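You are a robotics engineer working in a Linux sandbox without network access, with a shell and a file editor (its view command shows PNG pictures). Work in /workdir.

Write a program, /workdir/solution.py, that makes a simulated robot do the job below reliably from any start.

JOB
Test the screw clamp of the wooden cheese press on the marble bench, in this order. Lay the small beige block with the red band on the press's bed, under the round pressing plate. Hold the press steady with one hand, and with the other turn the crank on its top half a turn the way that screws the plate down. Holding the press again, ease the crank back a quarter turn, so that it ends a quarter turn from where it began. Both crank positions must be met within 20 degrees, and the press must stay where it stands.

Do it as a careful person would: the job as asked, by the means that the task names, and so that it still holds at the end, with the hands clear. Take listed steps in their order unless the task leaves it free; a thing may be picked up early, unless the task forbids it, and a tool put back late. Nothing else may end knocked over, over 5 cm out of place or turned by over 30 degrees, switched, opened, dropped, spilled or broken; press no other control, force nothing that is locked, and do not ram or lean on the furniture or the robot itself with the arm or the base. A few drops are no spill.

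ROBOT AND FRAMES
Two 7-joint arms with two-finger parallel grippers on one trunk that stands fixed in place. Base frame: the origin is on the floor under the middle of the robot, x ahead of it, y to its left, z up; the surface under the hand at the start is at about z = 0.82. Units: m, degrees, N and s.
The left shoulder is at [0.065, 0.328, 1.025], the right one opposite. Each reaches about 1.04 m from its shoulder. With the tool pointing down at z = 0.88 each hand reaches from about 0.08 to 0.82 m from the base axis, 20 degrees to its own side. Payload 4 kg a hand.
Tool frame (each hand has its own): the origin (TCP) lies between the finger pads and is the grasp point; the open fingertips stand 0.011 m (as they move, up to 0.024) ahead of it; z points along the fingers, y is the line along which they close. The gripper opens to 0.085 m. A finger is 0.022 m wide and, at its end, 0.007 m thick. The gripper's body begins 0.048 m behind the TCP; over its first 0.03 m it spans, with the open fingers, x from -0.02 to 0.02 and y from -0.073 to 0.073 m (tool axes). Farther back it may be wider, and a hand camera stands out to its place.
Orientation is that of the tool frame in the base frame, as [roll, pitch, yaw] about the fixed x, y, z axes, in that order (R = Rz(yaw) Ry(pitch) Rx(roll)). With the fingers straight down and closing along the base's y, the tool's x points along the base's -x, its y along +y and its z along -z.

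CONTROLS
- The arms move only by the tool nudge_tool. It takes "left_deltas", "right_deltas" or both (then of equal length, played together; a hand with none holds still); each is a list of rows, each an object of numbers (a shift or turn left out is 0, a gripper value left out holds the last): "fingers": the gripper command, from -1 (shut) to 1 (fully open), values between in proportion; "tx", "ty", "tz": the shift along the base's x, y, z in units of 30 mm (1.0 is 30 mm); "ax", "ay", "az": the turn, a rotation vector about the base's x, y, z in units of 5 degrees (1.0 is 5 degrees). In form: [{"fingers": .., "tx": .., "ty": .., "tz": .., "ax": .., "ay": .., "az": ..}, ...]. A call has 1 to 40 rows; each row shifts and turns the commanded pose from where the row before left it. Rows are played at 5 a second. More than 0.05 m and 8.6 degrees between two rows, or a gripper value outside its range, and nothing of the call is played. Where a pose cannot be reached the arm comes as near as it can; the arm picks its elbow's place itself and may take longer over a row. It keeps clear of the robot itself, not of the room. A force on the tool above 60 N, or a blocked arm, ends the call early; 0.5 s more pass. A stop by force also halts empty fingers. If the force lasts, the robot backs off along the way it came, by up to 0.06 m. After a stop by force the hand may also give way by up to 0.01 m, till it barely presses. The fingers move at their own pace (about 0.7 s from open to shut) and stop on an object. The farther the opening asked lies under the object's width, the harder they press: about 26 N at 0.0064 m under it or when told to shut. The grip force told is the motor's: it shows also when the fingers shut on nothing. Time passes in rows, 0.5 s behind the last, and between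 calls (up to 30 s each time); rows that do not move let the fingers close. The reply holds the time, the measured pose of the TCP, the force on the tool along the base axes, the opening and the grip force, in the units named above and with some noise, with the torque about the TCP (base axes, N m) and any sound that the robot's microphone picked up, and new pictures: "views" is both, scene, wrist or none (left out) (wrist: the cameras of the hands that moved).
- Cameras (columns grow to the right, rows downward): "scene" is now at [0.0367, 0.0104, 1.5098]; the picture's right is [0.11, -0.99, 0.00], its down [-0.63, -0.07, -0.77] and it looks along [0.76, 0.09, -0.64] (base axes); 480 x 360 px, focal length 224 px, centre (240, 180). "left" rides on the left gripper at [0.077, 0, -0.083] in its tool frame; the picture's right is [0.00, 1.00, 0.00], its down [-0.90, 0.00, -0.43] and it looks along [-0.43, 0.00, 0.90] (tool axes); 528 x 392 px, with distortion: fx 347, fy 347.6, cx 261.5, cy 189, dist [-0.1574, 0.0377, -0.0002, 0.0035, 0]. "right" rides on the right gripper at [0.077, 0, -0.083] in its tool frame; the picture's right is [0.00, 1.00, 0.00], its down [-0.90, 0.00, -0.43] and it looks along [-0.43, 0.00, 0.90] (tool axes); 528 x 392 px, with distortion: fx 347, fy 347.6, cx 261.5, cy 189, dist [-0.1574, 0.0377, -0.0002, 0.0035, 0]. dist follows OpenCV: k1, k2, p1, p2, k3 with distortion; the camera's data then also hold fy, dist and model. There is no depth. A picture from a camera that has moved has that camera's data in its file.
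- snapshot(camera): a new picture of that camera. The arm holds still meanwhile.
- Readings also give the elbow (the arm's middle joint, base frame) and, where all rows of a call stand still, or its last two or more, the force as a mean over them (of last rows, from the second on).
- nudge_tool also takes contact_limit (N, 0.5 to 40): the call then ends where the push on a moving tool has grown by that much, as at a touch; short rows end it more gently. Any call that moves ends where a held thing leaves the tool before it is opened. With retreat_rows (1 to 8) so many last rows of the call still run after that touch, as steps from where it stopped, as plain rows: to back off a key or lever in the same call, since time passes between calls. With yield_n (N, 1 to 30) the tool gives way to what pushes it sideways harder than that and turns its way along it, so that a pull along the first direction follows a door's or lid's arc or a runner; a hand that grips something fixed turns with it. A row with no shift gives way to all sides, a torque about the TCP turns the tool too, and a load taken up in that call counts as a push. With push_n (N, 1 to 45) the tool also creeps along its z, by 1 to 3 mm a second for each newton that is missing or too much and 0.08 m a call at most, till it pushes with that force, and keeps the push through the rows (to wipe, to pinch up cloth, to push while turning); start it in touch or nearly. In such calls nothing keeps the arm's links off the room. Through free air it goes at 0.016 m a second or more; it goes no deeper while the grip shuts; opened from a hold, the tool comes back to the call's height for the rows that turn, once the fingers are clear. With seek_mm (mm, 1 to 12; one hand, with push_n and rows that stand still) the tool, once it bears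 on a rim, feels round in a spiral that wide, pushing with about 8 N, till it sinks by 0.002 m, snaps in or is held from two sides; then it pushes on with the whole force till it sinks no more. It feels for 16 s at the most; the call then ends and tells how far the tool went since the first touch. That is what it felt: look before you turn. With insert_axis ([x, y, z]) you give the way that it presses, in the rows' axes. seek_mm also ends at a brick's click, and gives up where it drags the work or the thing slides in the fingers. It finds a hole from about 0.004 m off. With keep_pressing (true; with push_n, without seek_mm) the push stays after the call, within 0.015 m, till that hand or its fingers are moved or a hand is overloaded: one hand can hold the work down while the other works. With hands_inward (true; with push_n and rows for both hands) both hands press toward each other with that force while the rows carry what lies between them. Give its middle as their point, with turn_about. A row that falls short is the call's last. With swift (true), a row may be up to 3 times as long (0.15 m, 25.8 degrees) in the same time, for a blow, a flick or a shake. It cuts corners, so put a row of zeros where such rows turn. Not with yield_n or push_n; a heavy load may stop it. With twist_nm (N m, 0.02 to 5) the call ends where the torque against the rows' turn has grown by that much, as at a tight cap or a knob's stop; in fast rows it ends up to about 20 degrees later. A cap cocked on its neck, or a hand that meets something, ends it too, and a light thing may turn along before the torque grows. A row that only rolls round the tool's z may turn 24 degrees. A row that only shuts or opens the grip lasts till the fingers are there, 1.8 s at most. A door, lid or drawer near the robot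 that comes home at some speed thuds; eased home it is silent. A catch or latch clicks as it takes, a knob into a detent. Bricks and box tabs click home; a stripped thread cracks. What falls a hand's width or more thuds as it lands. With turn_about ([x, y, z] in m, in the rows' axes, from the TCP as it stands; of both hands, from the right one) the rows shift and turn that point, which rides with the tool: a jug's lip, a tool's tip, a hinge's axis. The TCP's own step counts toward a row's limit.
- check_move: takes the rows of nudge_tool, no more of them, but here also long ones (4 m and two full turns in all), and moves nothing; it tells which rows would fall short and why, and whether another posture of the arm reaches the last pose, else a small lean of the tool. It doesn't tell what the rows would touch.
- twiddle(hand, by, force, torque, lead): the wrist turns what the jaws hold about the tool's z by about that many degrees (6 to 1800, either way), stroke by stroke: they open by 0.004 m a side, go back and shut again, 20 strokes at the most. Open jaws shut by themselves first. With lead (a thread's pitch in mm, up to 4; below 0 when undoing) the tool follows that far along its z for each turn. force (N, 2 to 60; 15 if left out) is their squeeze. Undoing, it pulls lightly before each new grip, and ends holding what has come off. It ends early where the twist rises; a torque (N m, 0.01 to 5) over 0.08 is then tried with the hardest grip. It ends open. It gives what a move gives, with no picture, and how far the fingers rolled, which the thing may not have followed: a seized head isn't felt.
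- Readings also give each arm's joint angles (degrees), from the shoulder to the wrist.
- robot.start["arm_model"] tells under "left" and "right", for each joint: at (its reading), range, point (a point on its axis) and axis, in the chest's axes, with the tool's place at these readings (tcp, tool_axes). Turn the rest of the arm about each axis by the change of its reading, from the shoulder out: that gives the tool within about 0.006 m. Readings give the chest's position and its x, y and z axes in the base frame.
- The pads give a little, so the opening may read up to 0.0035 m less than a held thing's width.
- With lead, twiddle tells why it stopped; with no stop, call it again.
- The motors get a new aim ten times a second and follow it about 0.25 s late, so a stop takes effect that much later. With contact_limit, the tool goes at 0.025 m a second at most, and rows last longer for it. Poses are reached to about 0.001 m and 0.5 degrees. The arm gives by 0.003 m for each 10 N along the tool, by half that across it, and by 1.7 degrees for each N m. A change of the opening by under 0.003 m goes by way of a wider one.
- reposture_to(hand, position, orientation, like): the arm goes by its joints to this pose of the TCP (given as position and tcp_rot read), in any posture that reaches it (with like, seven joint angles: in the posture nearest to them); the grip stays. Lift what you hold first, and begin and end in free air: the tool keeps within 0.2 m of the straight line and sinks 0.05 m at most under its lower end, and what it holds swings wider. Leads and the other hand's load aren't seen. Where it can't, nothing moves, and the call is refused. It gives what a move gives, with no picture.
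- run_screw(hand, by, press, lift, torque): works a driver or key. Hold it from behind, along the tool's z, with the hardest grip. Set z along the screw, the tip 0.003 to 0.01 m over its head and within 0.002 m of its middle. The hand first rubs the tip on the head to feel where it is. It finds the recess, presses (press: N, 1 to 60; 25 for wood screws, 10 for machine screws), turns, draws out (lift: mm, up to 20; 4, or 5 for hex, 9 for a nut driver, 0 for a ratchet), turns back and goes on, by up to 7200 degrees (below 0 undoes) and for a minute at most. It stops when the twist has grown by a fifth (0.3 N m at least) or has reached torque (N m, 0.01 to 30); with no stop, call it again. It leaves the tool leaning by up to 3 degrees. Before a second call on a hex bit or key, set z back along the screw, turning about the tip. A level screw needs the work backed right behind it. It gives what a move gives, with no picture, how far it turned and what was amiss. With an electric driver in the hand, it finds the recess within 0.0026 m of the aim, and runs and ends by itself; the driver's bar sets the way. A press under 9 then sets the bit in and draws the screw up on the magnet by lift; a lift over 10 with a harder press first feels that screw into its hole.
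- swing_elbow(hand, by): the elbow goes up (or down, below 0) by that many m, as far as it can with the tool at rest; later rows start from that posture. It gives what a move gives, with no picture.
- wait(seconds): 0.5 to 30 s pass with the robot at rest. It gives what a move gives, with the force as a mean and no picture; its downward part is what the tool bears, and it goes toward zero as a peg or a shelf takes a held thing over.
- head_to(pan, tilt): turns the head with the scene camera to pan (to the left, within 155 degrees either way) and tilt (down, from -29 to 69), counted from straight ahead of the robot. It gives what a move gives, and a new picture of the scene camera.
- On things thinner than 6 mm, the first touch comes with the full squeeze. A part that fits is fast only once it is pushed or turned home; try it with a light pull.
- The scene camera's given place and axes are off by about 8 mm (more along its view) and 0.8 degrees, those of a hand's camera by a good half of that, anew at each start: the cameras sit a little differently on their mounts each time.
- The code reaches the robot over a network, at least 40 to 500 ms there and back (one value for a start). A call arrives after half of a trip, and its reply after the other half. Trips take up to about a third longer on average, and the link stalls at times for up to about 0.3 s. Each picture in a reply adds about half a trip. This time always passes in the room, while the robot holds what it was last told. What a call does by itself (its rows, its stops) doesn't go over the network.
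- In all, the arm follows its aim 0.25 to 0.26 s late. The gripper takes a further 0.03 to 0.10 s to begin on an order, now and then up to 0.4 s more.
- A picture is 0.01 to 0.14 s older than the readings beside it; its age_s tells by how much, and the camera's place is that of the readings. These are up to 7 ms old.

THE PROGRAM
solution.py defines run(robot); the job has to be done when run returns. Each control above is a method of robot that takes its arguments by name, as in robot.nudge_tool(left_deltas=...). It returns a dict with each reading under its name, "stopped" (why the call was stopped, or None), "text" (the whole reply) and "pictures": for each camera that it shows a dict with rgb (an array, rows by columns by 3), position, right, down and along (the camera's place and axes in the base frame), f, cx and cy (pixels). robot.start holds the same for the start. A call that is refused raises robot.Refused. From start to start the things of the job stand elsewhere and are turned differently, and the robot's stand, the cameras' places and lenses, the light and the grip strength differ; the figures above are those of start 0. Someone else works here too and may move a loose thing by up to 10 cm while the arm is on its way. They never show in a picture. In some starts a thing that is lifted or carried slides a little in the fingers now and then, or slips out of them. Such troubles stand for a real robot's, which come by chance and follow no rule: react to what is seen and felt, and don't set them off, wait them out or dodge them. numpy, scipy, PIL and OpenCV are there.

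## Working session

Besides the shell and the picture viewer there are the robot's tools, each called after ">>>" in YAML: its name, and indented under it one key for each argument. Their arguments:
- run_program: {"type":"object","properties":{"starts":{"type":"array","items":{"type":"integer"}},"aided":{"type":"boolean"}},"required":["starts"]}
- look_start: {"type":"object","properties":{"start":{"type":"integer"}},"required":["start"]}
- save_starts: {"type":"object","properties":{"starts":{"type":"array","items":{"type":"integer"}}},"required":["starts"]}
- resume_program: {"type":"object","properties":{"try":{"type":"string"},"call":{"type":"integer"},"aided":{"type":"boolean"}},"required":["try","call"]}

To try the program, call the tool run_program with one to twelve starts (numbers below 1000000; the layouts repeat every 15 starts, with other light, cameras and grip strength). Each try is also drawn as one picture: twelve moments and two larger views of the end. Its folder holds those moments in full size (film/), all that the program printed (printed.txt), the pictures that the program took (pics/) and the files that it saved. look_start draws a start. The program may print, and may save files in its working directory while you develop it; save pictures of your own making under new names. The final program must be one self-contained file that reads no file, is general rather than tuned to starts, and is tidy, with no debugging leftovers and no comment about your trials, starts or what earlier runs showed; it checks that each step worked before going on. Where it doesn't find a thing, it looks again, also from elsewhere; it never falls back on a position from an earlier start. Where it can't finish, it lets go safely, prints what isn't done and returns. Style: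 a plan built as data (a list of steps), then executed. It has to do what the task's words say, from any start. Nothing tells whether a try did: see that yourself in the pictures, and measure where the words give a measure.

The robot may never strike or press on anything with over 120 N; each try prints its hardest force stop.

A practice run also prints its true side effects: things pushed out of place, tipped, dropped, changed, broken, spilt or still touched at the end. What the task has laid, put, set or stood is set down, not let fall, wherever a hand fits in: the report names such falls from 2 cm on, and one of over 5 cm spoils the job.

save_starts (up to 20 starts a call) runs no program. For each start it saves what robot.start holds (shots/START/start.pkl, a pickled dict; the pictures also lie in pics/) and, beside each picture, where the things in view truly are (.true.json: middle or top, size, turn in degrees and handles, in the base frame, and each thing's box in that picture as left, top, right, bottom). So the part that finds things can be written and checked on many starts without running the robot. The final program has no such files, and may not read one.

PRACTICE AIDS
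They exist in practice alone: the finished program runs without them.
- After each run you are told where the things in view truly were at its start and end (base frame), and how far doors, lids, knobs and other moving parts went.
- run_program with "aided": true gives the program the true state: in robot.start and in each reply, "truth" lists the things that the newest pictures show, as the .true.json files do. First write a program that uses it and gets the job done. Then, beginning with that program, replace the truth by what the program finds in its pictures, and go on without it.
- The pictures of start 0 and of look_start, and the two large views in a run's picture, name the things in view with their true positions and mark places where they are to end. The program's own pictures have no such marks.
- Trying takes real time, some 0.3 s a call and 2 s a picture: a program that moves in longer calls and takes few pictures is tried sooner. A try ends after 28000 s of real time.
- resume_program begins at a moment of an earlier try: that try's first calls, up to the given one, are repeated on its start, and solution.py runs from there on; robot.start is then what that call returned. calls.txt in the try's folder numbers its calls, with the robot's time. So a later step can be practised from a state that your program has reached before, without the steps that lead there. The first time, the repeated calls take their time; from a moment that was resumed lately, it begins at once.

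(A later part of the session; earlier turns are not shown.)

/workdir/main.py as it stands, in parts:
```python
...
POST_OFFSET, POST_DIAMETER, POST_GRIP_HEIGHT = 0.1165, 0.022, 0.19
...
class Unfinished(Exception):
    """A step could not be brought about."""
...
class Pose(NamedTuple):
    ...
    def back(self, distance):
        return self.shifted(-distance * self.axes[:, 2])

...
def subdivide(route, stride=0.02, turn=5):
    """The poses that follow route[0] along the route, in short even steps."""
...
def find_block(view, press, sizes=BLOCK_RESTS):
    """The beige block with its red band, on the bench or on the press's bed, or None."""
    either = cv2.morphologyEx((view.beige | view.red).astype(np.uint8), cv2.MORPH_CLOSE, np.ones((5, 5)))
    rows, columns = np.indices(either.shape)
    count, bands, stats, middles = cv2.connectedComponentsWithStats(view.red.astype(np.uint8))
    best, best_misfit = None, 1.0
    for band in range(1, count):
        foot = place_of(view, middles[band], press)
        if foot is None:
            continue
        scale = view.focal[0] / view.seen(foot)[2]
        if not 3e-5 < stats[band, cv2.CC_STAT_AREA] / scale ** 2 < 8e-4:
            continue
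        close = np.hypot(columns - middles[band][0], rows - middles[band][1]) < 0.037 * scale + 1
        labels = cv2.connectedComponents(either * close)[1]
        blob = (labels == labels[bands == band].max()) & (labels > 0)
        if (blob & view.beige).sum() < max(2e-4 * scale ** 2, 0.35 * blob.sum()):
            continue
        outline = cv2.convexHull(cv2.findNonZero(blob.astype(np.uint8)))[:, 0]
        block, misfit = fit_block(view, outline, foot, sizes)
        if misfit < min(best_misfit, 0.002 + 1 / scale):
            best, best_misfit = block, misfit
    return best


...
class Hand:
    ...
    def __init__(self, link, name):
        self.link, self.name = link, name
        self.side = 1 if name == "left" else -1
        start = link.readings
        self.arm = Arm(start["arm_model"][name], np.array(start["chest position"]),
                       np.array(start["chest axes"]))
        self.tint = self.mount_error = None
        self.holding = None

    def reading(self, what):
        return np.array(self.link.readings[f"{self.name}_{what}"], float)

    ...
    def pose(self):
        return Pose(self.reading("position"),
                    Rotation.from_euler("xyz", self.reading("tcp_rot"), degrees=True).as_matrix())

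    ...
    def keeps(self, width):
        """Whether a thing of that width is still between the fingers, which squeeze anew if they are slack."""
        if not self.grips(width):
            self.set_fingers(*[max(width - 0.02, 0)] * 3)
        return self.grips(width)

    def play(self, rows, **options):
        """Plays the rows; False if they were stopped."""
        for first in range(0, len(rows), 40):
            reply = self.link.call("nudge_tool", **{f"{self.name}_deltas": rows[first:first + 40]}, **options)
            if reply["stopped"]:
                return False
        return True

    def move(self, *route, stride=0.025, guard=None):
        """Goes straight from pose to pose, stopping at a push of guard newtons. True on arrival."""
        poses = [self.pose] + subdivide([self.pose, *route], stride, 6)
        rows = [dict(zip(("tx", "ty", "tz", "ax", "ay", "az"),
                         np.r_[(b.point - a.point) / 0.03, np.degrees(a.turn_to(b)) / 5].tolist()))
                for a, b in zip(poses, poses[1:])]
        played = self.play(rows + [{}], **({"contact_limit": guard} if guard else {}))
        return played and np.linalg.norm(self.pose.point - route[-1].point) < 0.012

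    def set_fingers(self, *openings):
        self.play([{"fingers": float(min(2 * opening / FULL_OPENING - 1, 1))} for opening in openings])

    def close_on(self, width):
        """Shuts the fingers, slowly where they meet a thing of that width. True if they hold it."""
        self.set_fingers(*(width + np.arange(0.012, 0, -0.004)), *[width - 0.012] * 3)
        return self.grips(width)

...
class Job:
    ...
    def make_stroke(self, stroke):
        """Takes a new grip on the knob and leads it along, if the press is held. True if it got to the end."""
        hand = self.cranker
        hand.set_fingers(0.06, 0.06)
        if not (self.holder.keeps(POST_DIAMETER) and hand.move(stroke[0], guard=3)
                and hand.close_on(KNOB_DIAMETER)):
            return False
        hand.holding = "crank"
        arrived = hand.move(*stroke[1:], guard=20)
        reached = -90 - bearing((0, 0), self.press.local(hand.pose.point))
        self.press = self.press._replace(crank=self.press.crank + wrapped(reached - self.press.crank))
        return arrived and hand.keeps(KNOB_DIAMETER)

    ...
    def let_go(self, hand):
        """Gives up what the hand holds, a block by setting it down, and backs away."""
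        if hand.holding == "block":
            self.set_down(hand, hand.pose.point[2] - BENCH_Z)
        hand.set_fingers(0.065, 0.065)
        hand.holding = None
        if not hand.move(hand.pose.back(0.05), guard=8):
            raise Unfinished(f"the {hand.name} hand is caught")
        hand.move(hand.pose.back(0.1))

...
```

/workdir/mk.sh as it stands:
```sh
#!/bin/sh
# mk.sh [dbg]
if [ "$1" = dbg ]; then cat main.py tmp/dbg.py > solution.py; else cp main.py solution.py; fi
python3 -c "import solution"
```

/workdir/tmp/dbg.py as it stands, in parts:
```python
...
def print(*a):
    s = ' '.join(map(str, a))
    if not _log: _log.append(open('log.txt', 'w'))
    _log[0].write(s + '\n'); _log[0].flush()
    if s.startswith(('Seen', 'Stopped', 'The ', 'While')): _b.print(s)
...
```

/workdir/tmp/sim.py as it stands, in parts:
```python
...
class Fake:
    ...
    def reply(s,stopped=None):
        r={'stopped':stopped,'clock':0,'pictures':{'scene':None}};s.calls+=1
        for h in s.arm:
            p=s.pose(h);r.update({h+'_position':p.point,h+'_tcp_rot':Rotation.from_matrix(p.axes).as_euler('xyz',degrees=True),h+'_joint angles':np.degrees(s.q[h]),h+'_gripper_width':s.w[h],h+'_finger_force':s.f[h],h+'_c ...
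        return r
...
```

```bash
cd /workdir && L=$(find runs/023_start113 -name log.txt) && grep -nE '#(4[6-9]|5[0-9]|6[0-9]|7[0-2]|8[4-9]|9[0-9]|10[0-2]) |measure_press' $L | sed -E 's/  +/ /g; s/nudge_tool //; s/view Press\([^)]*\)//' | cut -c1-150 | tail -62
cat > solution.py <<'EOF'
def run(robot):
    print(robot.start["stopped"], robot.start["left_position"], robot.start["left_tcp_rot"], robot.start["left_contact_force"], robot.start["left_gripper_width"])
EOF
```

```text
6: < measure_press  180 => [True,True] (0.8s) Press(0.7706,0.0475,h0.1,c0.9,d-0.0002)
12: < measure_press  180 => [True,True] (0.5s) Press(0.7735,0.0491,h-0.4,c-0.4,d-0.0004)
59: < measure_press  0 => [True,False] (0.3s) Press(0.7706,0.0492,h0.0,c-0.4,d0.0000)
91: < measure_press  0 => [True,False] (0.4s) Press(0.7702,0.0493,h-0.0,c-0.4,d-0.0001)
102:< measure_press  0 => [True,False] (0.2s) Press(0.7719,0.0493,h-0.4,c-0.4,d-0.0002)
104:#46 right n=8 t=128 p=[ 0.769 -0.068 1.01 ] F=[ 0.1 -0.7 -0.1] w=0.0654/0 q=[ 32 43 26 103 -150 47 145]
105:#47 right n=6 t=130 p=[ 0.769 -0.068 1.01 ] F=[-0.3 -0.5 0.4] w=0.0198/22 q=[ 32 43 26 103 -150 47 145]
109: #48 reposture_to left n=0 t=143 p=[ 0.604 -0.019 1.223] F=[ 0.4 -0.5 -0.1] w=0.0702/0 q=[ 46 18 -7 106 -64 -53 50]
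111: #49 snapshot {'camera': 'left'}
112: < measure_press  => [True,True] (0.6s) Press(0.7702,0.0497,h-0.2,c0.4,d-0.0007)
114:#50 left n=2 t=146 p=[ 0.604 -0.019 1.223] F=[0.3 0.2 0.4] w=0.0596/0 q=[ 47 18 -8 105 -66 -53 51]
115:#51 left n=8 t=153 p=[ 0.77 -0.038 1.208] F=[-0.4 0.5 -0.1] w=0.0596/0 q=[ 37 35 -3 81 -60 -38 53]
116:#52 left n=6 t=156 p=[ 0.769 -0.04 1.208] F=[ 0.3 -2.5 0.3] w=0.0279/24 q=[ 38 35 -3 81 -60 -38 53]
117:#53 left n=9 t=159 p=[ 0.717 -0.023 1.207] F=[ 3.5 -3.9 -0.9] w=0.0279/24 q=[-14 36 -50 94 26 -20 3]
118:#54 left n=2 t=161 p=[ 0.717 -0.023 1.207] F=[ 0.3 -0.8 -0.7] w=0.0603/0 q=[-14 36 -50 94 26 -20 3]
119:#55 left n=8 t=163 p=[ 0.716 -0.022 1.209] F=[ 0.1 -0.6 0.1] w=0.0603/0 q=[ 46 28 7 92 -59 -39 45]
120:#56 left n=6 t=166 p=[ 0.716 -0.023 1.209] F=[ 0.5 -2.5 0.5] w=0.0281/24 q=[ 46 28 6 92 -59 -39 45]
121:#57 left n=9 t=169 p=[0.684 0.02 1.209] F=[-0.1 -3.4 3. ] w=0.0281/24 q=[-25 34 -59 102 27 -22 5]
122:#58 left n=2 t=171 p=[0.684 0.02 1.209] F=[ 0.8 -0.5 0.4] w=0.0605/0 q=[-25 34 -59 102 27 -23 5]
123:#59 left n=8 t=174 p=[0.685 0.026 1.207] F=[-0.7 0. 0.6] w=0.0605/0 q=[ 43 22 4 103 -54 -41 40]
124:#60 left n=6 t=176 p=[0.682 0.02 1.206] F=[-1.8 -5.3 1.1] w=0.0280/24 q=[ 43 22 4 103 -53 -41 40]
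125:#61 left n=9 t=180 p=[0.682 0.077 1.206] F=[-7.1 -5.4 -0.6] w=0.0280/24 q=[-36 36 -65 104 42 -21 -5]
126:#62 left n=2 t=182 p=[0.681 0.078 1.206] F=[0.1 0.4 0.1] w=0.0604/0 q=[-37 36 -65 105 41 -22 -4]
127:#63 left n=8 t=184 p=[0.691 0.085 1.21 ] F=[-0.8 -0.3 0.4] w=0.0604/0 q=[ 34 19 1 108 -44 -40 34]
128:#64 left n=6 t=188 p=[0.689 0.081 1.21 ] F=[-3.2 -3.4 0.3] w=0.0284/24 q=[ 34 19 1 108 -44 -40 34]
129:#65 left n=9 t=191 p=[0.717 0.12 1.21 ] F=[-2.6 -6.2 1.4] w=0.0278/24 q=[-43 46 -75 98 52 -11 -5]
130:#66 left n=2 t=192 p=[0.717 0.12 1.21 ] F=[ 0.3 0.8 -0.1] w=0.0604/0 q=[-43 46 -75 98 52 -11 -5]
131:#67 left n=8 t=195 p=[0.72 0.13 1.206] F=[ 0.4 -0.3 -0.3] w=0.0604/0 q=[ 25 19 0 107 -33 -36 26]
132:#68 left n=6 t=198 p=[0.719 0.122 1.206] F=[ 0.8 -6.5 0.7] w=0.0280/24 q=[ 25 19 0 107 -33 -36 26]
133:#69 left n=9 t=201 p=[0.769 0.139 1.206] F=[-5. -6.4 -1.2] w=0.0278/24 q=[-41 57 -82 88 59 -1 -2]
135: #70 left n=2 t=203 p=[0.769 0.139 1.206] F=[-0.2 0.4 -0.6] w=0.0653/0 q=[-41 57 -82 88 59 -1 -2]
136: #71 left n=4 t=206 p=[0.737 0.181 1.213] F=[ 0.2 0.2 -0.8] w=0.0653/0 q=[-49 58 -87 94 59 0 -1]
137: #72 left n=6 t=208 p=[0.664 0.25 1.22 ] F=[ 0.5 0.4 -1.1] w=0.0653/0 q=[ -65 63 -101 104 58 8 2]
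144: < measure_press  => [True,True] (1.1s) Press(0.7697,0.0493,h-0.1,c178.6,d0.0057)
155:< measure_press  0 => [True,False] (0.3s) Press(0.7718,0.0496,h-0.5,c178.6,d0.0057)
162:< measure_press  0 => [True,False] (0.3s) Press(0.7719,0.0493,h-0.5,c178.6,d0.0057)
169: #84 left n=4 t=237 p=[0.641 0.25 1.223] F=[0. 0.1 0. ] w=0.0653/0 q=[-69 55 -97 109 26 0 28]
171: #85 snapshot {'camera': 'left'}
172: < measure_press  => [True,True] (1.2s) Press(0.7695,0.0491,h-0.1,c178.5,d0.0059)
174:#86 left n=2 t=240 p=[0.641 0.249 1.222] F=[ 0. 0.3 -0.2] w=0.0604/0 q=[-69 55 -97 109 26 0 28]
175:#87 left n=8 t=248 p=[0.766 0.136 1.208] F=[-0.2 -0.4 -1.2] w=0.0604/0 q=[-40 52 -77 91 24 -6 27]
176:#88 left n=6 t=250 p=[0.768 0.14 1.208] F=[ 1.9 3.3 -0.1] w=0.0281/24 q=[-40 52 -77 91 24 -7 27]
177:#89 left n=9 t=253 p=[0.724 0.128 1.208] F=[5.8 2. 0.1] w=0.0281/23 q=[ -5 23 -37 106 -32 -40 38]
178:#90 left n=2 t=255 p=[0.724 0.128 1.208] F=[-0.2 -0.4 -0.1] w=0.0602/0 q=[ -5 23 -37 106 -32 -40 38]
179:#91 left n=6 t=257 p=[0.722 0.123 1.207] F=[ 0.1 -1.4 0.4] w=0.0602/0 q=[-42 48 -78 99 19 -12 29]
180:#92 left n=6 t=260 p=[0.724 0.127 1.208] F=[ 1.9 4.1 -0.4] w=0.0277/24 q=[-43 47 -77 99 18 -12 29]
181:#93 left n=9 t=263 p=[0.692 0.094 1.208] F=[ 3.1 4.1 -0.6] w=0.0277/24 q=[ -3 23 -42 109 -39 -46 44]
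182:#94 left n=2 t=265 p=[0.692 0.094 1.208] F=[ 0.2 -0.4 0.4] w=0.0604/0 q=[ -2 23 -42 109 -39 -46 44]
183:#95 left n=6 t=267 p=[0.689 0.088 1.209] F=[ 1. -0.5 0. ] w=0.0604/0 q=[-40 42 -76 104 12 -17 30]
184:#96 left n=6 t=269 p=[0.691 0.092 1.209] F=[0.3 4.2 1.1] w=0.0282/24 q=[-40 42 -76 104 12 -17 30]
185:#97 left n=9 t=272 p=[0.68 0.052 1.209] F=[7.8 2.7 0.3] w=0.0276/24 q=[ 4 25 -43 107 -45 -51 49]
187: #98 left n=2 t=274 p=[0.68 0.052 1.209] F=[-0.3 0.2 -0.1] w=0.0654/0 q=[ 4 25 -43 107 -45 -51 49]
188: #99 left n=3 t=277 p=[0.628 0.056 1.211] F=[ 0.2 -0.6 -0.4] w=0.0654/0 q=[ 4 19 -44 114 -48 -53 46]
189: #100 left n=6 t=279 p=[0.53 0.074 1.221] F=[ 0.1 -0.6 -0.3] w=0.0654/0 q=[ 6 5 -46 126 -56 -52 43]
193: #101 left n=4 t=283 p=[0.526 0.128 1.221] F=[-0.2 0.4 0.1] w=0.0654/0 q=[ -3 -6 -20 134 17 -34 -15]
195: #102 snapshot {'camera': 'left'}
196: < measure_press  => [True,True] (0.7s) Press(0.7705,0.0491,h0.0,c91.5,d0.0026)
```

>>> resume_program:
  try: "021_start113"
  call: 77

```text
start 113: the program ran to its end; ended at 213 s after 0 calls; force stops 0; side effects: cheese press is still touched; picture: runs/024_start113/film.png
truly, at the start (base frame, m): guava paste block middle [0.544, -0.022, 0.83], turned -102.0 degrees; cheese press bed top [0.77, 0.05, 0.935], turned -90.0 degrees; cheese press middle [0.752, 0.05, 0.985], turned -90.0 degrees; cheese press screw middle [0.77, -0.008, 1.185], turned to 0.0 degrees (shut 0.0, open 360.0); hooped curd middle [0.55, 0.3, 0.848], turned 90.0 degrees; cream jug middle [0.579, -0.268, 0.883], turned 150.0 degrees; hooped curd middle [0.55, 0.42, 0.848], turned 90.0 degrees; butter churn crank middle [0.73, -0.565, 1.03], turned to -0.0 degrees (shut 0.0, open 360.0)
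truly, at the end (base frame, m): guava paste block middle [0.769, 0.049, 0.945], turned -111.0 degrees; cheese press bed top [0.769, 0.051, 0.935], turned -91.0 degrees; cheese press middle [0.752, 0.051, 0.985], turned -91.0 degrees; cheese press screw middle [0.767, 0.11, 1.185], turned to 177.3 degrees (shut 0.0, open 360.0); sprung follower of the cheese press middle [0.769, 0.051, 1.022], slid to -0.0 (shut 0.0, open 0.02); cheese press spindle middle [0.769, 0.051, 1.08], slid to 0.0059 (shut 0.0, open 0.048); whey cup middle [0.635, 0.034, 0.858], turned -90.0 degrees; cream jug middle [0.579, -0.268, 0.883], turned 150.0 degrees; butter churn middle [0.737, -0.5, 0.95], turned -90.0 degrees; hooped curd middle [0.55, 0.3, 0.848], turned 90.0 degrees
truly, parts that move: cheese press screw turns from 0 (shut) to 360 (open) degrees: 0 at the start, 0 to 177.3 on the way, 177.3 at the end; butter churn crank turns from 0 (shut) to 360 (open) degrees: -0 at the start, -0 to -0 on the way, -0 at the end; sprung follower of the cheese press slides from 0 (shut) to 20 (open) mm: -0 at the start, -0 to -0 on the way, -0 at the end; cheese press spindle slides from 0 (shut) to 48 (open) mm: 0 at the start, 0 to 5.9 on the way, 5.9 at the end; dishcloth drawer slides from 0 (shut) to 331 (open) mm: 0 at the start, 0 to 0 on the way, 0 at the end; lantern crank turns from 0 (shut) to 360 (open) degrees: -0 at the start, -0 to -0 on the way, -0 at the end; churn dasher turns from 0 (shut) to 360 (open) degrees: -0 at the start, -0 to -0 on the way, -0 at the end; first meat safe door turns from 0 (shut) to 100 (open) degrees: 0 at the start, 0 to 0 on the way, 0 at the end
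None [0.7711, 0.1372, 1.2034] [-176.9, -84.8, -47.7] [0.6, 0.2, 0.3] 0.0653
```

```bash
cd /workdir && python3 - <<'EOF'
s = open('main.py').read()
def rep(a, b):
    global s
    assert s.count(a) == 1, a
    s = s.replace(a, b)

rep('''        self.holding = None

    def reading(self, what):''', '''        self.holding = None
        self.aim = None  # the commanded pose, kept while a grip may have drawn the tool away from it

    def reading(self, what):''')

rep('''        poses = [self.pose] + subdivide([self.pose, *route], stride, 6)
''', '''        start = self.aim or self.pose
        poses = [start] + subdivide([start, *route], stride, 6)
''')

rep('''        played = self.play(rows + [{}], **({"contact_limit": guard} if guard else {}))
''', '''        played = self.play(rows + [{}], **({"contact_limit": guard} if guard else {}))
        self.aim = route[-1] if played and self.holding else None
''')

rep('''        self.set_fingers(*(width + np.arange(0.012, 0, -0.004)), *[width - 0.012] * 3)
''', '''        self.aim = self.pose
        self.set_fingers(*(width + np.arange(0.012, 0, -0.004)), *[width - 0.012] * 3)
''')

rep('''                continue
            return np.linalg.norm(self.pose.point - pose.point) < 0.012
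''', '''                continue
            self.aim = None
            return np.linalg.norm(self.pose.point - pose.point) < 0.012
''')

rep('''        hand.set_fingers(0.06, 0.06)
        if not (self.holder.keeps(POST_DIAMETER) and hand.move(stroke[0], guard=3)
''', '''        hand.set_fingers(0.06, 0.06)
        hand.holding = None
        if not (self.holder.keeps(POST_DIAMETER) and hand.move(stroke[0], guard=3)
''')

rep('''        if not hand.move(hand.pose.back(0.05), guard=8):
            raise Unfinished(f"the {hand.name} hand is caught")
''', '''        free = hand.pose.back(0.05)
        if not any(hand.move(free, guard=6) for _ in range(2)):
            raise Unfinished(f"the {hand.name} hand does not come free")
''')
open('main.py', 'w').write(s)
EOF
diff tmp/main_v020.py main.py; grep -n "let_go\|holding" main.py; ./mk.sh dbg
```

```text
600a601
>         self.aim = None  # the commanded pose, kept while a grip may have drawn the tool away from it
633c634,635
<         poses = [self.pose] + subdivide([self.pose, *route], stride, 6)
---
>         start = self.aim or self.pose
>         poses = [start] + subdivide([start, *route], stride, 6)
637a640
>         self.aim = route[-1] if played and self.holding else None
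644a648
>         self.aim = self.pose
656a661
>             self.aim = None
1064a1070
>         hand.holding = None
1100,1101c1106,1108
<         if not hand.move(hand.pose.back(0.05), guard=8):
<             raise Unfinished(f"the {hand.name} hand is caught")
---
>         free = hand.pose.back(0.05)
>         if not any(hand.move(free, guard=6) for _ in range(2)):
>             raise Unfinished(f"the {hand.name} hand does not come free")
600:        self.holding = None
640:        self.aim = route[-1] if played and self.holding else None
969:                hand.holding = "block"
978:        hand.holding = None
987:            hand.holding = None
1008:            place = self.carry_block(block, grasp) if hand.holding else block.foot
1029:                    hand.holding = "press"
1031:                self.let_go(hand)
1070:        hand.holding = None
1074:        hand.holding = "crank"
1095:            self.let_go(self.cranker)
1097:                self.let_go(self.holder)
1100:    def let_go(self, hand):
1102:        if hand.holding == "block":
1105:        hand.holding = None
1112:        self.let_go(self.holder)
1115:        """The holding hand, just drawn back, looks at the plate from its side."""
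1144:                self.let_go(hand)
1154:        for hand in sorted(self.hands, key=lambda hand: hand.holding == "press"):
1155:            if hand.holding:
1157:                    self.let_go(hand)
```

```bash
cd /workdir && python3 - <<'EOF'
s = open('main.py').read()
a = '''            if reply["stopped"]:
                return False
'''
assert s.count(a) == 1
s = s.replace(a, '''            if reply["stopped"]:
                self.aim = None
                return False
''')
open('main.py', 'w').write(s)
EOF
./mk.sh dbg && echo built
```

```text
built
```

>>> run_program:
  starts: [113,109,112]

```text
start 113: the program ran to its end; ended at 301 s after 107 calls; force stops 0; side effects: none; picture: runs/025_start113/film.png
truly, at the start (base frame, m): guava paste block middle [0.544, -0.022, 0.83], turned -102.0 degrees; cheese press bed top [0.77, 0.05, 0.935], turned -90.0 degrees; cheese press middle [0.752, 0.05, 0.985], turned -90.0 degrees; cheese press screw middle [0.77, -0.008, 1.185], turned to 0.0 degrees (shut 0.0, open 360.0); hooped curd middle [0.55, 0.3, 0.848], turned 90.0 degrees; cream jug middle [0.579, -0.268, 0.883], turned 150.0 degrees; hooped curd middle [0.55, 0.42, 0.848], turned 90.0 degrees; butter churn crank middle [0.73, -0.565, 1.03], turned to -0.0 degrees (shut 0.0, open 360.0)
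truly, at the end (base frame, m): guava paste block middle [0.771, 0.048, 0.945], turned -111.0 degrees; cheese press bed top [0.77, 0.05, 0.935], turned -90.0 degrees; cheese press middle [0.752, 0.05, 0.985], turned -90.0 degrees; cheese press screw middle [0.712, 0.053, 1.185], turned to 93.1 degrees (shut 0.0, open 360.0); hooped curd middle [0.55, 0.42, 0.848], turned 90.0 degrees; hooped curd middle [0.55, 0.3, 0.848], turned 90.0 degrees; cream jug middle [0.579, -0.268, 0.883], turned 150.0 degrees; butter churn crank middle [0.73, -0.565, 1.03], turned to -0.0 degrees (shut 0.0, open 360.0)
truly, parts that move: cheese press screw turns from 0 (shut) to 360 (open) degrees: 0 at the start, 0 to 178 on the way, 93.1 at the end; butter churn crank turns from 0 (shut) to 360 (open) degrees: -0 at the start, -0 to -0 on the way, -0 at the end; sprung follower of the cheese press slides from 0 (shut) to 20 (open) mm: -0 at the start, -0 to -0 on the way, -0 at the end; cheese press spindle slides from 0 (shut) to 48 (open) mm: 0 at the start, 0 to 5.9 on the way, 3.1 at the end; dishcloth drawer slides from 0 (shut) to 331 (open) mm: 0 at the start, 0 to 0 on the way, 0 at the end; lantern crank turns from 0 (shut) to 360 (open) degrees: -0 at the start, -0 to -0 on the way, -0 at the end; churn dasher turns from 0 (shut) to 360 (open) degrees: -0 at the start, -0 to -0 on the way, -0 at the end; first meat safe door turns from 0 (shut) to 100 (open) degrees: 0 at the start, 0 to 0 on the way, 0 at the end
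Seen: the block lies 1 mm from the middle of the bed.
Seen: the crank stands 178 degrees from where it began.
Seen: the plate has sunk by 6 mm.
Seen: the crank stands 93 degrees from where it began.
Seen: the press stands up to 1 mm from where it stood.

start 109: the program ran to its end; ended at 324 s after 109 calls; force stops 0; side effects: none; picture: runs/025_start109/film.png
truly, at the start (base frame, m): guava paste block middle [0.42, 0.126, 0.83], turned 73.0 degrees; cheese press bed top [0.67, 0.05, 0.935], turned -90.0 degrees; cheese press middle [0.652, 0.05, 0.985], turned -90.0 degrees; cheese press screw middle [0.67, -0.008, 1.185], turned to 0.0 degrees (shut 0.0, open 360.0); cream jug middle [0.479, -0.268, 0.883], turned 150.0 degrees; hooped curd middle [0.45, 0.3, 0.848], turned 90.0 degrees; hooped curd middle [0.45, 0.42, 0.848], turned 90.0 degrees; butter churn middle [0.637, -0.5, 0.95], turned -90.0 degrees; churn dasher middle [0.63, -0.5, 0.889], turned to -0.0 degrees (shut 0.0, open 360.0); cheese press spindle middle [0.67, 0.05, 1.086], slid to 0.0 (shut 0.0, open 0.048); sprung follower of the cheese press middle [0.67, 0.05, 1.028], slid to -0.0 (shut 0.0, open 0.02); whey cup middle [0.535, 0.034, 0.858], turned -90.0 degrees
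truly, at the end (base frame, m): guava paste block middle [0.671, 0.05, 0.945], turned 21.0 degrees; cheese press bed top [0.67, 0.05, 0.935], turned -90.0 degrees; cheese press middle [0.652, 0.05, 0.985], turned -90.0 degrees; cheese press screw middle [0.612, 0.052, 1.185], turned to 92.1 degrees (shut 0.0, open 360.0); butter churn crank middle [0.63, -0.565, 1.03], turned to -0.0 degrees (shut 0.0, open 360.0); cream jug middle [0.479, -0.268, 0.883], turned 150.0 degrees; hooped curd middle [0.45, 0.42, 0.848], turned 90.0 degrees; hooped curd middle [0.45, 0.3, 0.848], turned 90.0 degrees; first meat safe door middle [0.609, -0.325, 1.549], turned to 0.0 degrees (shut 0.0, open 100.0); butter churn middle [0.637, -0.5, 0.95], turned -90.0 degrees; churn dasher middle [0.63, -0.5, 0.889], turned to -0.0 degrees (shut 0.0, open 360.0)
truly, parts that move: cheese press screw turns from 0 (shut) to 360 (open) degrees: 0 at the start, 0 to 177.7 on the way, 92.1 at the end; churn dasher turns from 0 (shut) to 360 (open) degrees: -0 at the start, -0 to -0 on the way, -0 at the end; cheese press spindle slides from 0 (shut) to 48 (open) mm: 0 at the start, 0 to 5.9 on the way, 3.1 at the end; sprung follower of the cheese press slides from 0 (shut) to 20 (open) mm: -0 at the start, -0 to -0 on the way, -0 at the end; butter churn crank turns from 0 (shut) to 360 (open) degrees: -0 at the start, -0 to -0 on the way, -0 at the end; first meat safe door turns from 0 (shut) to 100 (open) degrees: 0 at the start, 0 to 0 on the way, 0 at the end; dishcloth drawer slides from 0 (shut) to 331 (open) mm: 0 at the start, 0 to 0 on the way, 0 at the end; lantern crank turns from 0 (shut) to 360 (open) degrees: -0 at the start, -0 to -0 on the way, -0 at the end
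Seen: the block lies 2 mm from the middle of the bed.
Seen: the crank stands 178 degrees from where it began.
Seen: the plate has sunk by 6 mm.
Seen: the crank stands 92 degrees from where it began.
Seen: the press stands up to 1 mm from where it stood.

start 112: the program ran to its end; ended at 308 s after 107 calls; force stops 0; side effects: none; picture: runs/025_start112/film.png
truly, at the start (base frame, m): guava paste block middle [0.708, -0.078, 0.83], turned -155.0 degrees; cheese press bed top [0.92, 0.1, 0.935], turned -90.0 degrees; cheese press middle [0.902, 0.1, 0.985], turned -90.0 degrees; cheese press screw middle [0.92, 0.042, 1.185], turned to 0.0 degrees (shut 0.0, open 360.0); hooped curd middle [0.7, 0.35, 0.848], turned 90.0 degrees
truly, at the end (base frame, m): guava paste block middle [0.921, 0.1, 0.945], turned -160.0 degrees; cheese press bed top [0.92, 0.1, 0.935], turned -90.0 degrees; cheese press middle [0.902, 0.1, 0.985], turned -90.0 degrees; cheese press screw middle [0.862, 0.101, 1.185], turned to 90.6 degrees (shut 0.0, open 360.0)
truly, parts that move: cheese press screw turns from 0 (shut) to 360 (open) degrees: 0 at the start, 0 to 179.6 on the way, 90.6 at the end; sprung follower of the cheese press slides from 0 (shut) to 20 (open) mm: -0 at the start, -0 to -0 on the way, -0 at the end; cheese press spindle slides from 0 (shut) to 48 (open) mm: 0 at the start, 0 to 6 on the way, 3 at the end; churn dasher turns from 0 (shut) to 360 (open) degrees: -0 at the start, -0 to -0 on the way, -0 at the end; mould drawer slides from 0 (shut) to 331 (open) mm: 0 at the start, 0 to 0 on the way, 0 at the end; dishcloth drawer slides from 0 (shut) to 331 (open) mm: 0 at the start, 0 to 0 on the way, 0 at the end;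 lantern crank turns from 0 (shut) to 360 (open) degrees: -0 at the start, -0 to -0 on the way, -0 at the end; butter churn crank turns from 0 (shut) to 360 (open) degrees: -0 at the start, -0 to -0 on the way, -0 at the end
Seen: the block lies 0 mm from the middle of the bed.
Seen: the crank stands 180 degrees from where it began.
Seen: the plate has sunk by 6 mm.
Seen: the crank stands 91 degrees from where it began.
Seen: the press stands up to 1 mm from where it stood.
```

```bash
cd /workdir && ./mk.sh && L=$(find runs/025_start113 -name log.txt) && grep -E '#(5[1-9]|6[0-9]|7[0-2]) ' $L | sed -E 's/  +/ /g; s/nudge_tool //; s/ q=.*//' | cut -c1-120; echo; for s in 113 109 112; do grep -c STOPPED $(find runs/025_start$s -name log.txt); grep -c '> face_crank' $(find runs/025_start$s -name log.txt); done; echo; sed -n 10,40p runs/021_start109/calls.txt | tr '\n' ';'; ls runs/021_start109/pics | grep png | tr '\n' ' '; cat tmp/mont.py
```

```text
#51 left n=8 t=155 p=[ 0.77 -0.038 1.208] F=[ 0.1 -0.6 -0.9] w=0.0603/0
#52 left n=6 t=158 p=[ 0.769 -0.04 1.208] F=[-0.3 -2.9 -0.2] w=0.0282/24
#53 left n=9 t=161 p=[ 0.717 -0.023 1.208] F=[ 5.1 -2.8 -1.1] w=0.0282/23
#54 left n=2 t=163 p=[ 0.717 -0.023 1.208] F=[ 0.7 -0.2 -0.8] w=0.0603/0
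#55 left n=8 t=165 p=[ 0.716 -0.024 1.209] F=[-0.4 0. -0.3] w=0.0603/0
#56 left n=6 t=167 p=[ 0.716 -0.023 1.209] F=[ 0.1 3.7 -0.2] w=0.0280/24
#57 left n=9 t=170 p=[0.684 0.02 1.209] F=[ 3.7 -2.2 1.2] w=0.0280/24
#58 left n=2 t=173 p=[0.684 0.02 1.209] F=[-0.5 -0.6 -0.7] w=0.0603/0
#59 left n=8 t=175 p=[0.683 0.023 1.208] F=[-0.2 0.2 0.1] w=0.0603/0
#60 left n=6 t=178 p=[0.682 0.019 1.208] F=[ 0.4 -3.5 0.9] w=0.0279/24
#61 left n=9 t=181 p=[0.679 0.073 1.208] F=[-8.1 -1.6 1.7] w=0.0279/24
#62 left n=2 t=183 p=[0.68 0.073 1.208] F=[0.5 0.1 0.1] w=0.0603/0
#63 left n=8 t=185 p=[0.685 0.079 1.208] F=[0.3 0.3 0.1] w=0.0603/0
#64 left n=6 t=188 p=[0.683 0.075 1.208] F=[-2.8 -3.2 0.3] w=0.0280/24
#65 left n=9 t=191 p=[0.714 0.121 1.208] F=[-8.4 1.5 0.4] w=0.0280/24
#66 left n=2 t=193 p=[0.715 0.12 1.207] F=[-0.1 -0.4 -0.2] w=0.0604/0
#67 left n=8 t=196 p=[0.718 0.123 1.208] F=[ 0.8 0.4 -0.3] w=0.0604/0
#68 left n=6 t=198 p=[0.717 0.12 1.208] F=[ 0.3 -2.6 0.6] w=0.0278/23
#69 left n=9 t=202 p=[0.769 0.138 1.208] F=[-6.7 0. 1.5] w=0.0278/24
 #70 left n=2 t=204 p=[0.769 0.138 1.208] F=[-0.6 0.8 0.5] w=0.0655/0
 #71 left n=4 t=207 p=[0.734 0.172 1.213] F=[-0.5 0.1 -0.7] w=0.0655/0
 #72 left n=5 t=208 p=[0.66 0.239 1.222] F=[-0.9 0.4 -0.4] w=0.0655/0

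2
4
2
4
2
4

10 33.5 s nudge_tool;11 33.7 s snapshot;12 42.0 s reposture_to;13 43.4 s nudge_tool;14 48.2 s nudge_tool;15 48.4 s snapshot;16 51.8 s nudge_tool;17 52.1 s snapshot;18 54.6 s nudge_tool;19 57.0 s nudge_tool;20 61.1 s nudge_tool;21 62.7 s nudge_tool;22 64.0 s nudge_tool;23 65.6 s nudge_tool;24 69.0 s nudge_tool;25 70.1 s nudge_tool;26 72.8 s nudge_tool;27 73.2 s snapshot;28 75.0 s nudge_tool;29 75.3 s snapshot;30 76.8 s nudge_tool;31 77.0 s snapshot;32 80.6 s nudge_tool;33 81.6 s nudge_tool;34 86.1 s nudge_tool;35 86.4 s snapshot;36 89.7 s nudge_tool;37 90.0 s snapshot;38 92.5 s nudge_tool;39 94.9 s nudge_tool;40 97.4 s nudge_tool;000_left.png 000_right.png 000_scene.png 003_left.png 006_right.png 007_scene.png 010_right.png 012_right.png 014_right.png 020_right.png 022_right.png 035_right.png 038_right.png 040_right.png 046_right.png 048_right.png 060_right.png 065_right.png 067_right.png 079_right.png 084_right.png 092_left.png 122_left.png 127_right.png 129_right.png 135_left.png 154_left.png import cv2,numpy as np,sys
out=sys.argv[1];nc=int(sys.argv[2]);sc=float(sys.argv[3])
ims=[cv2.imread(f) for f in sys.argv[4:]]
H=max(i.shape[0] for i in ims);W=max(i.shape[1] for i in ims)
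o=[]
for f,i in zip(sys.argv[4:],ims):
    c=np.zeros((H,W,3),np.uint8);c[:i.shape[0],:i.shape[1]]=i
    c=cv2.resize(c,None,fx=sc,fy=sc,interpolation=cv2.INTER_CUBIC if sc>1 else cv2.INTER_AREA)
    cv2.putText(c,'/'.join(f.split('/')[-3:]).replace('/pics','').replace('.png',''),(2,12),0,0.4,(0,255,255));o.append(c)
while len(o)%nc:o.append(o[0]*0)
cv2.imwrite(out,np.vstack([np.hstack(o[i:i+nc]) for i in range(0,len(o),nc)]))
```

```bash
cd /workdir && ./mk.sh && cmp main.py solution.py && grep -c "development harness" solution.py; awk 'length>115' solution.py | wc -l
```

```text
0
0
```

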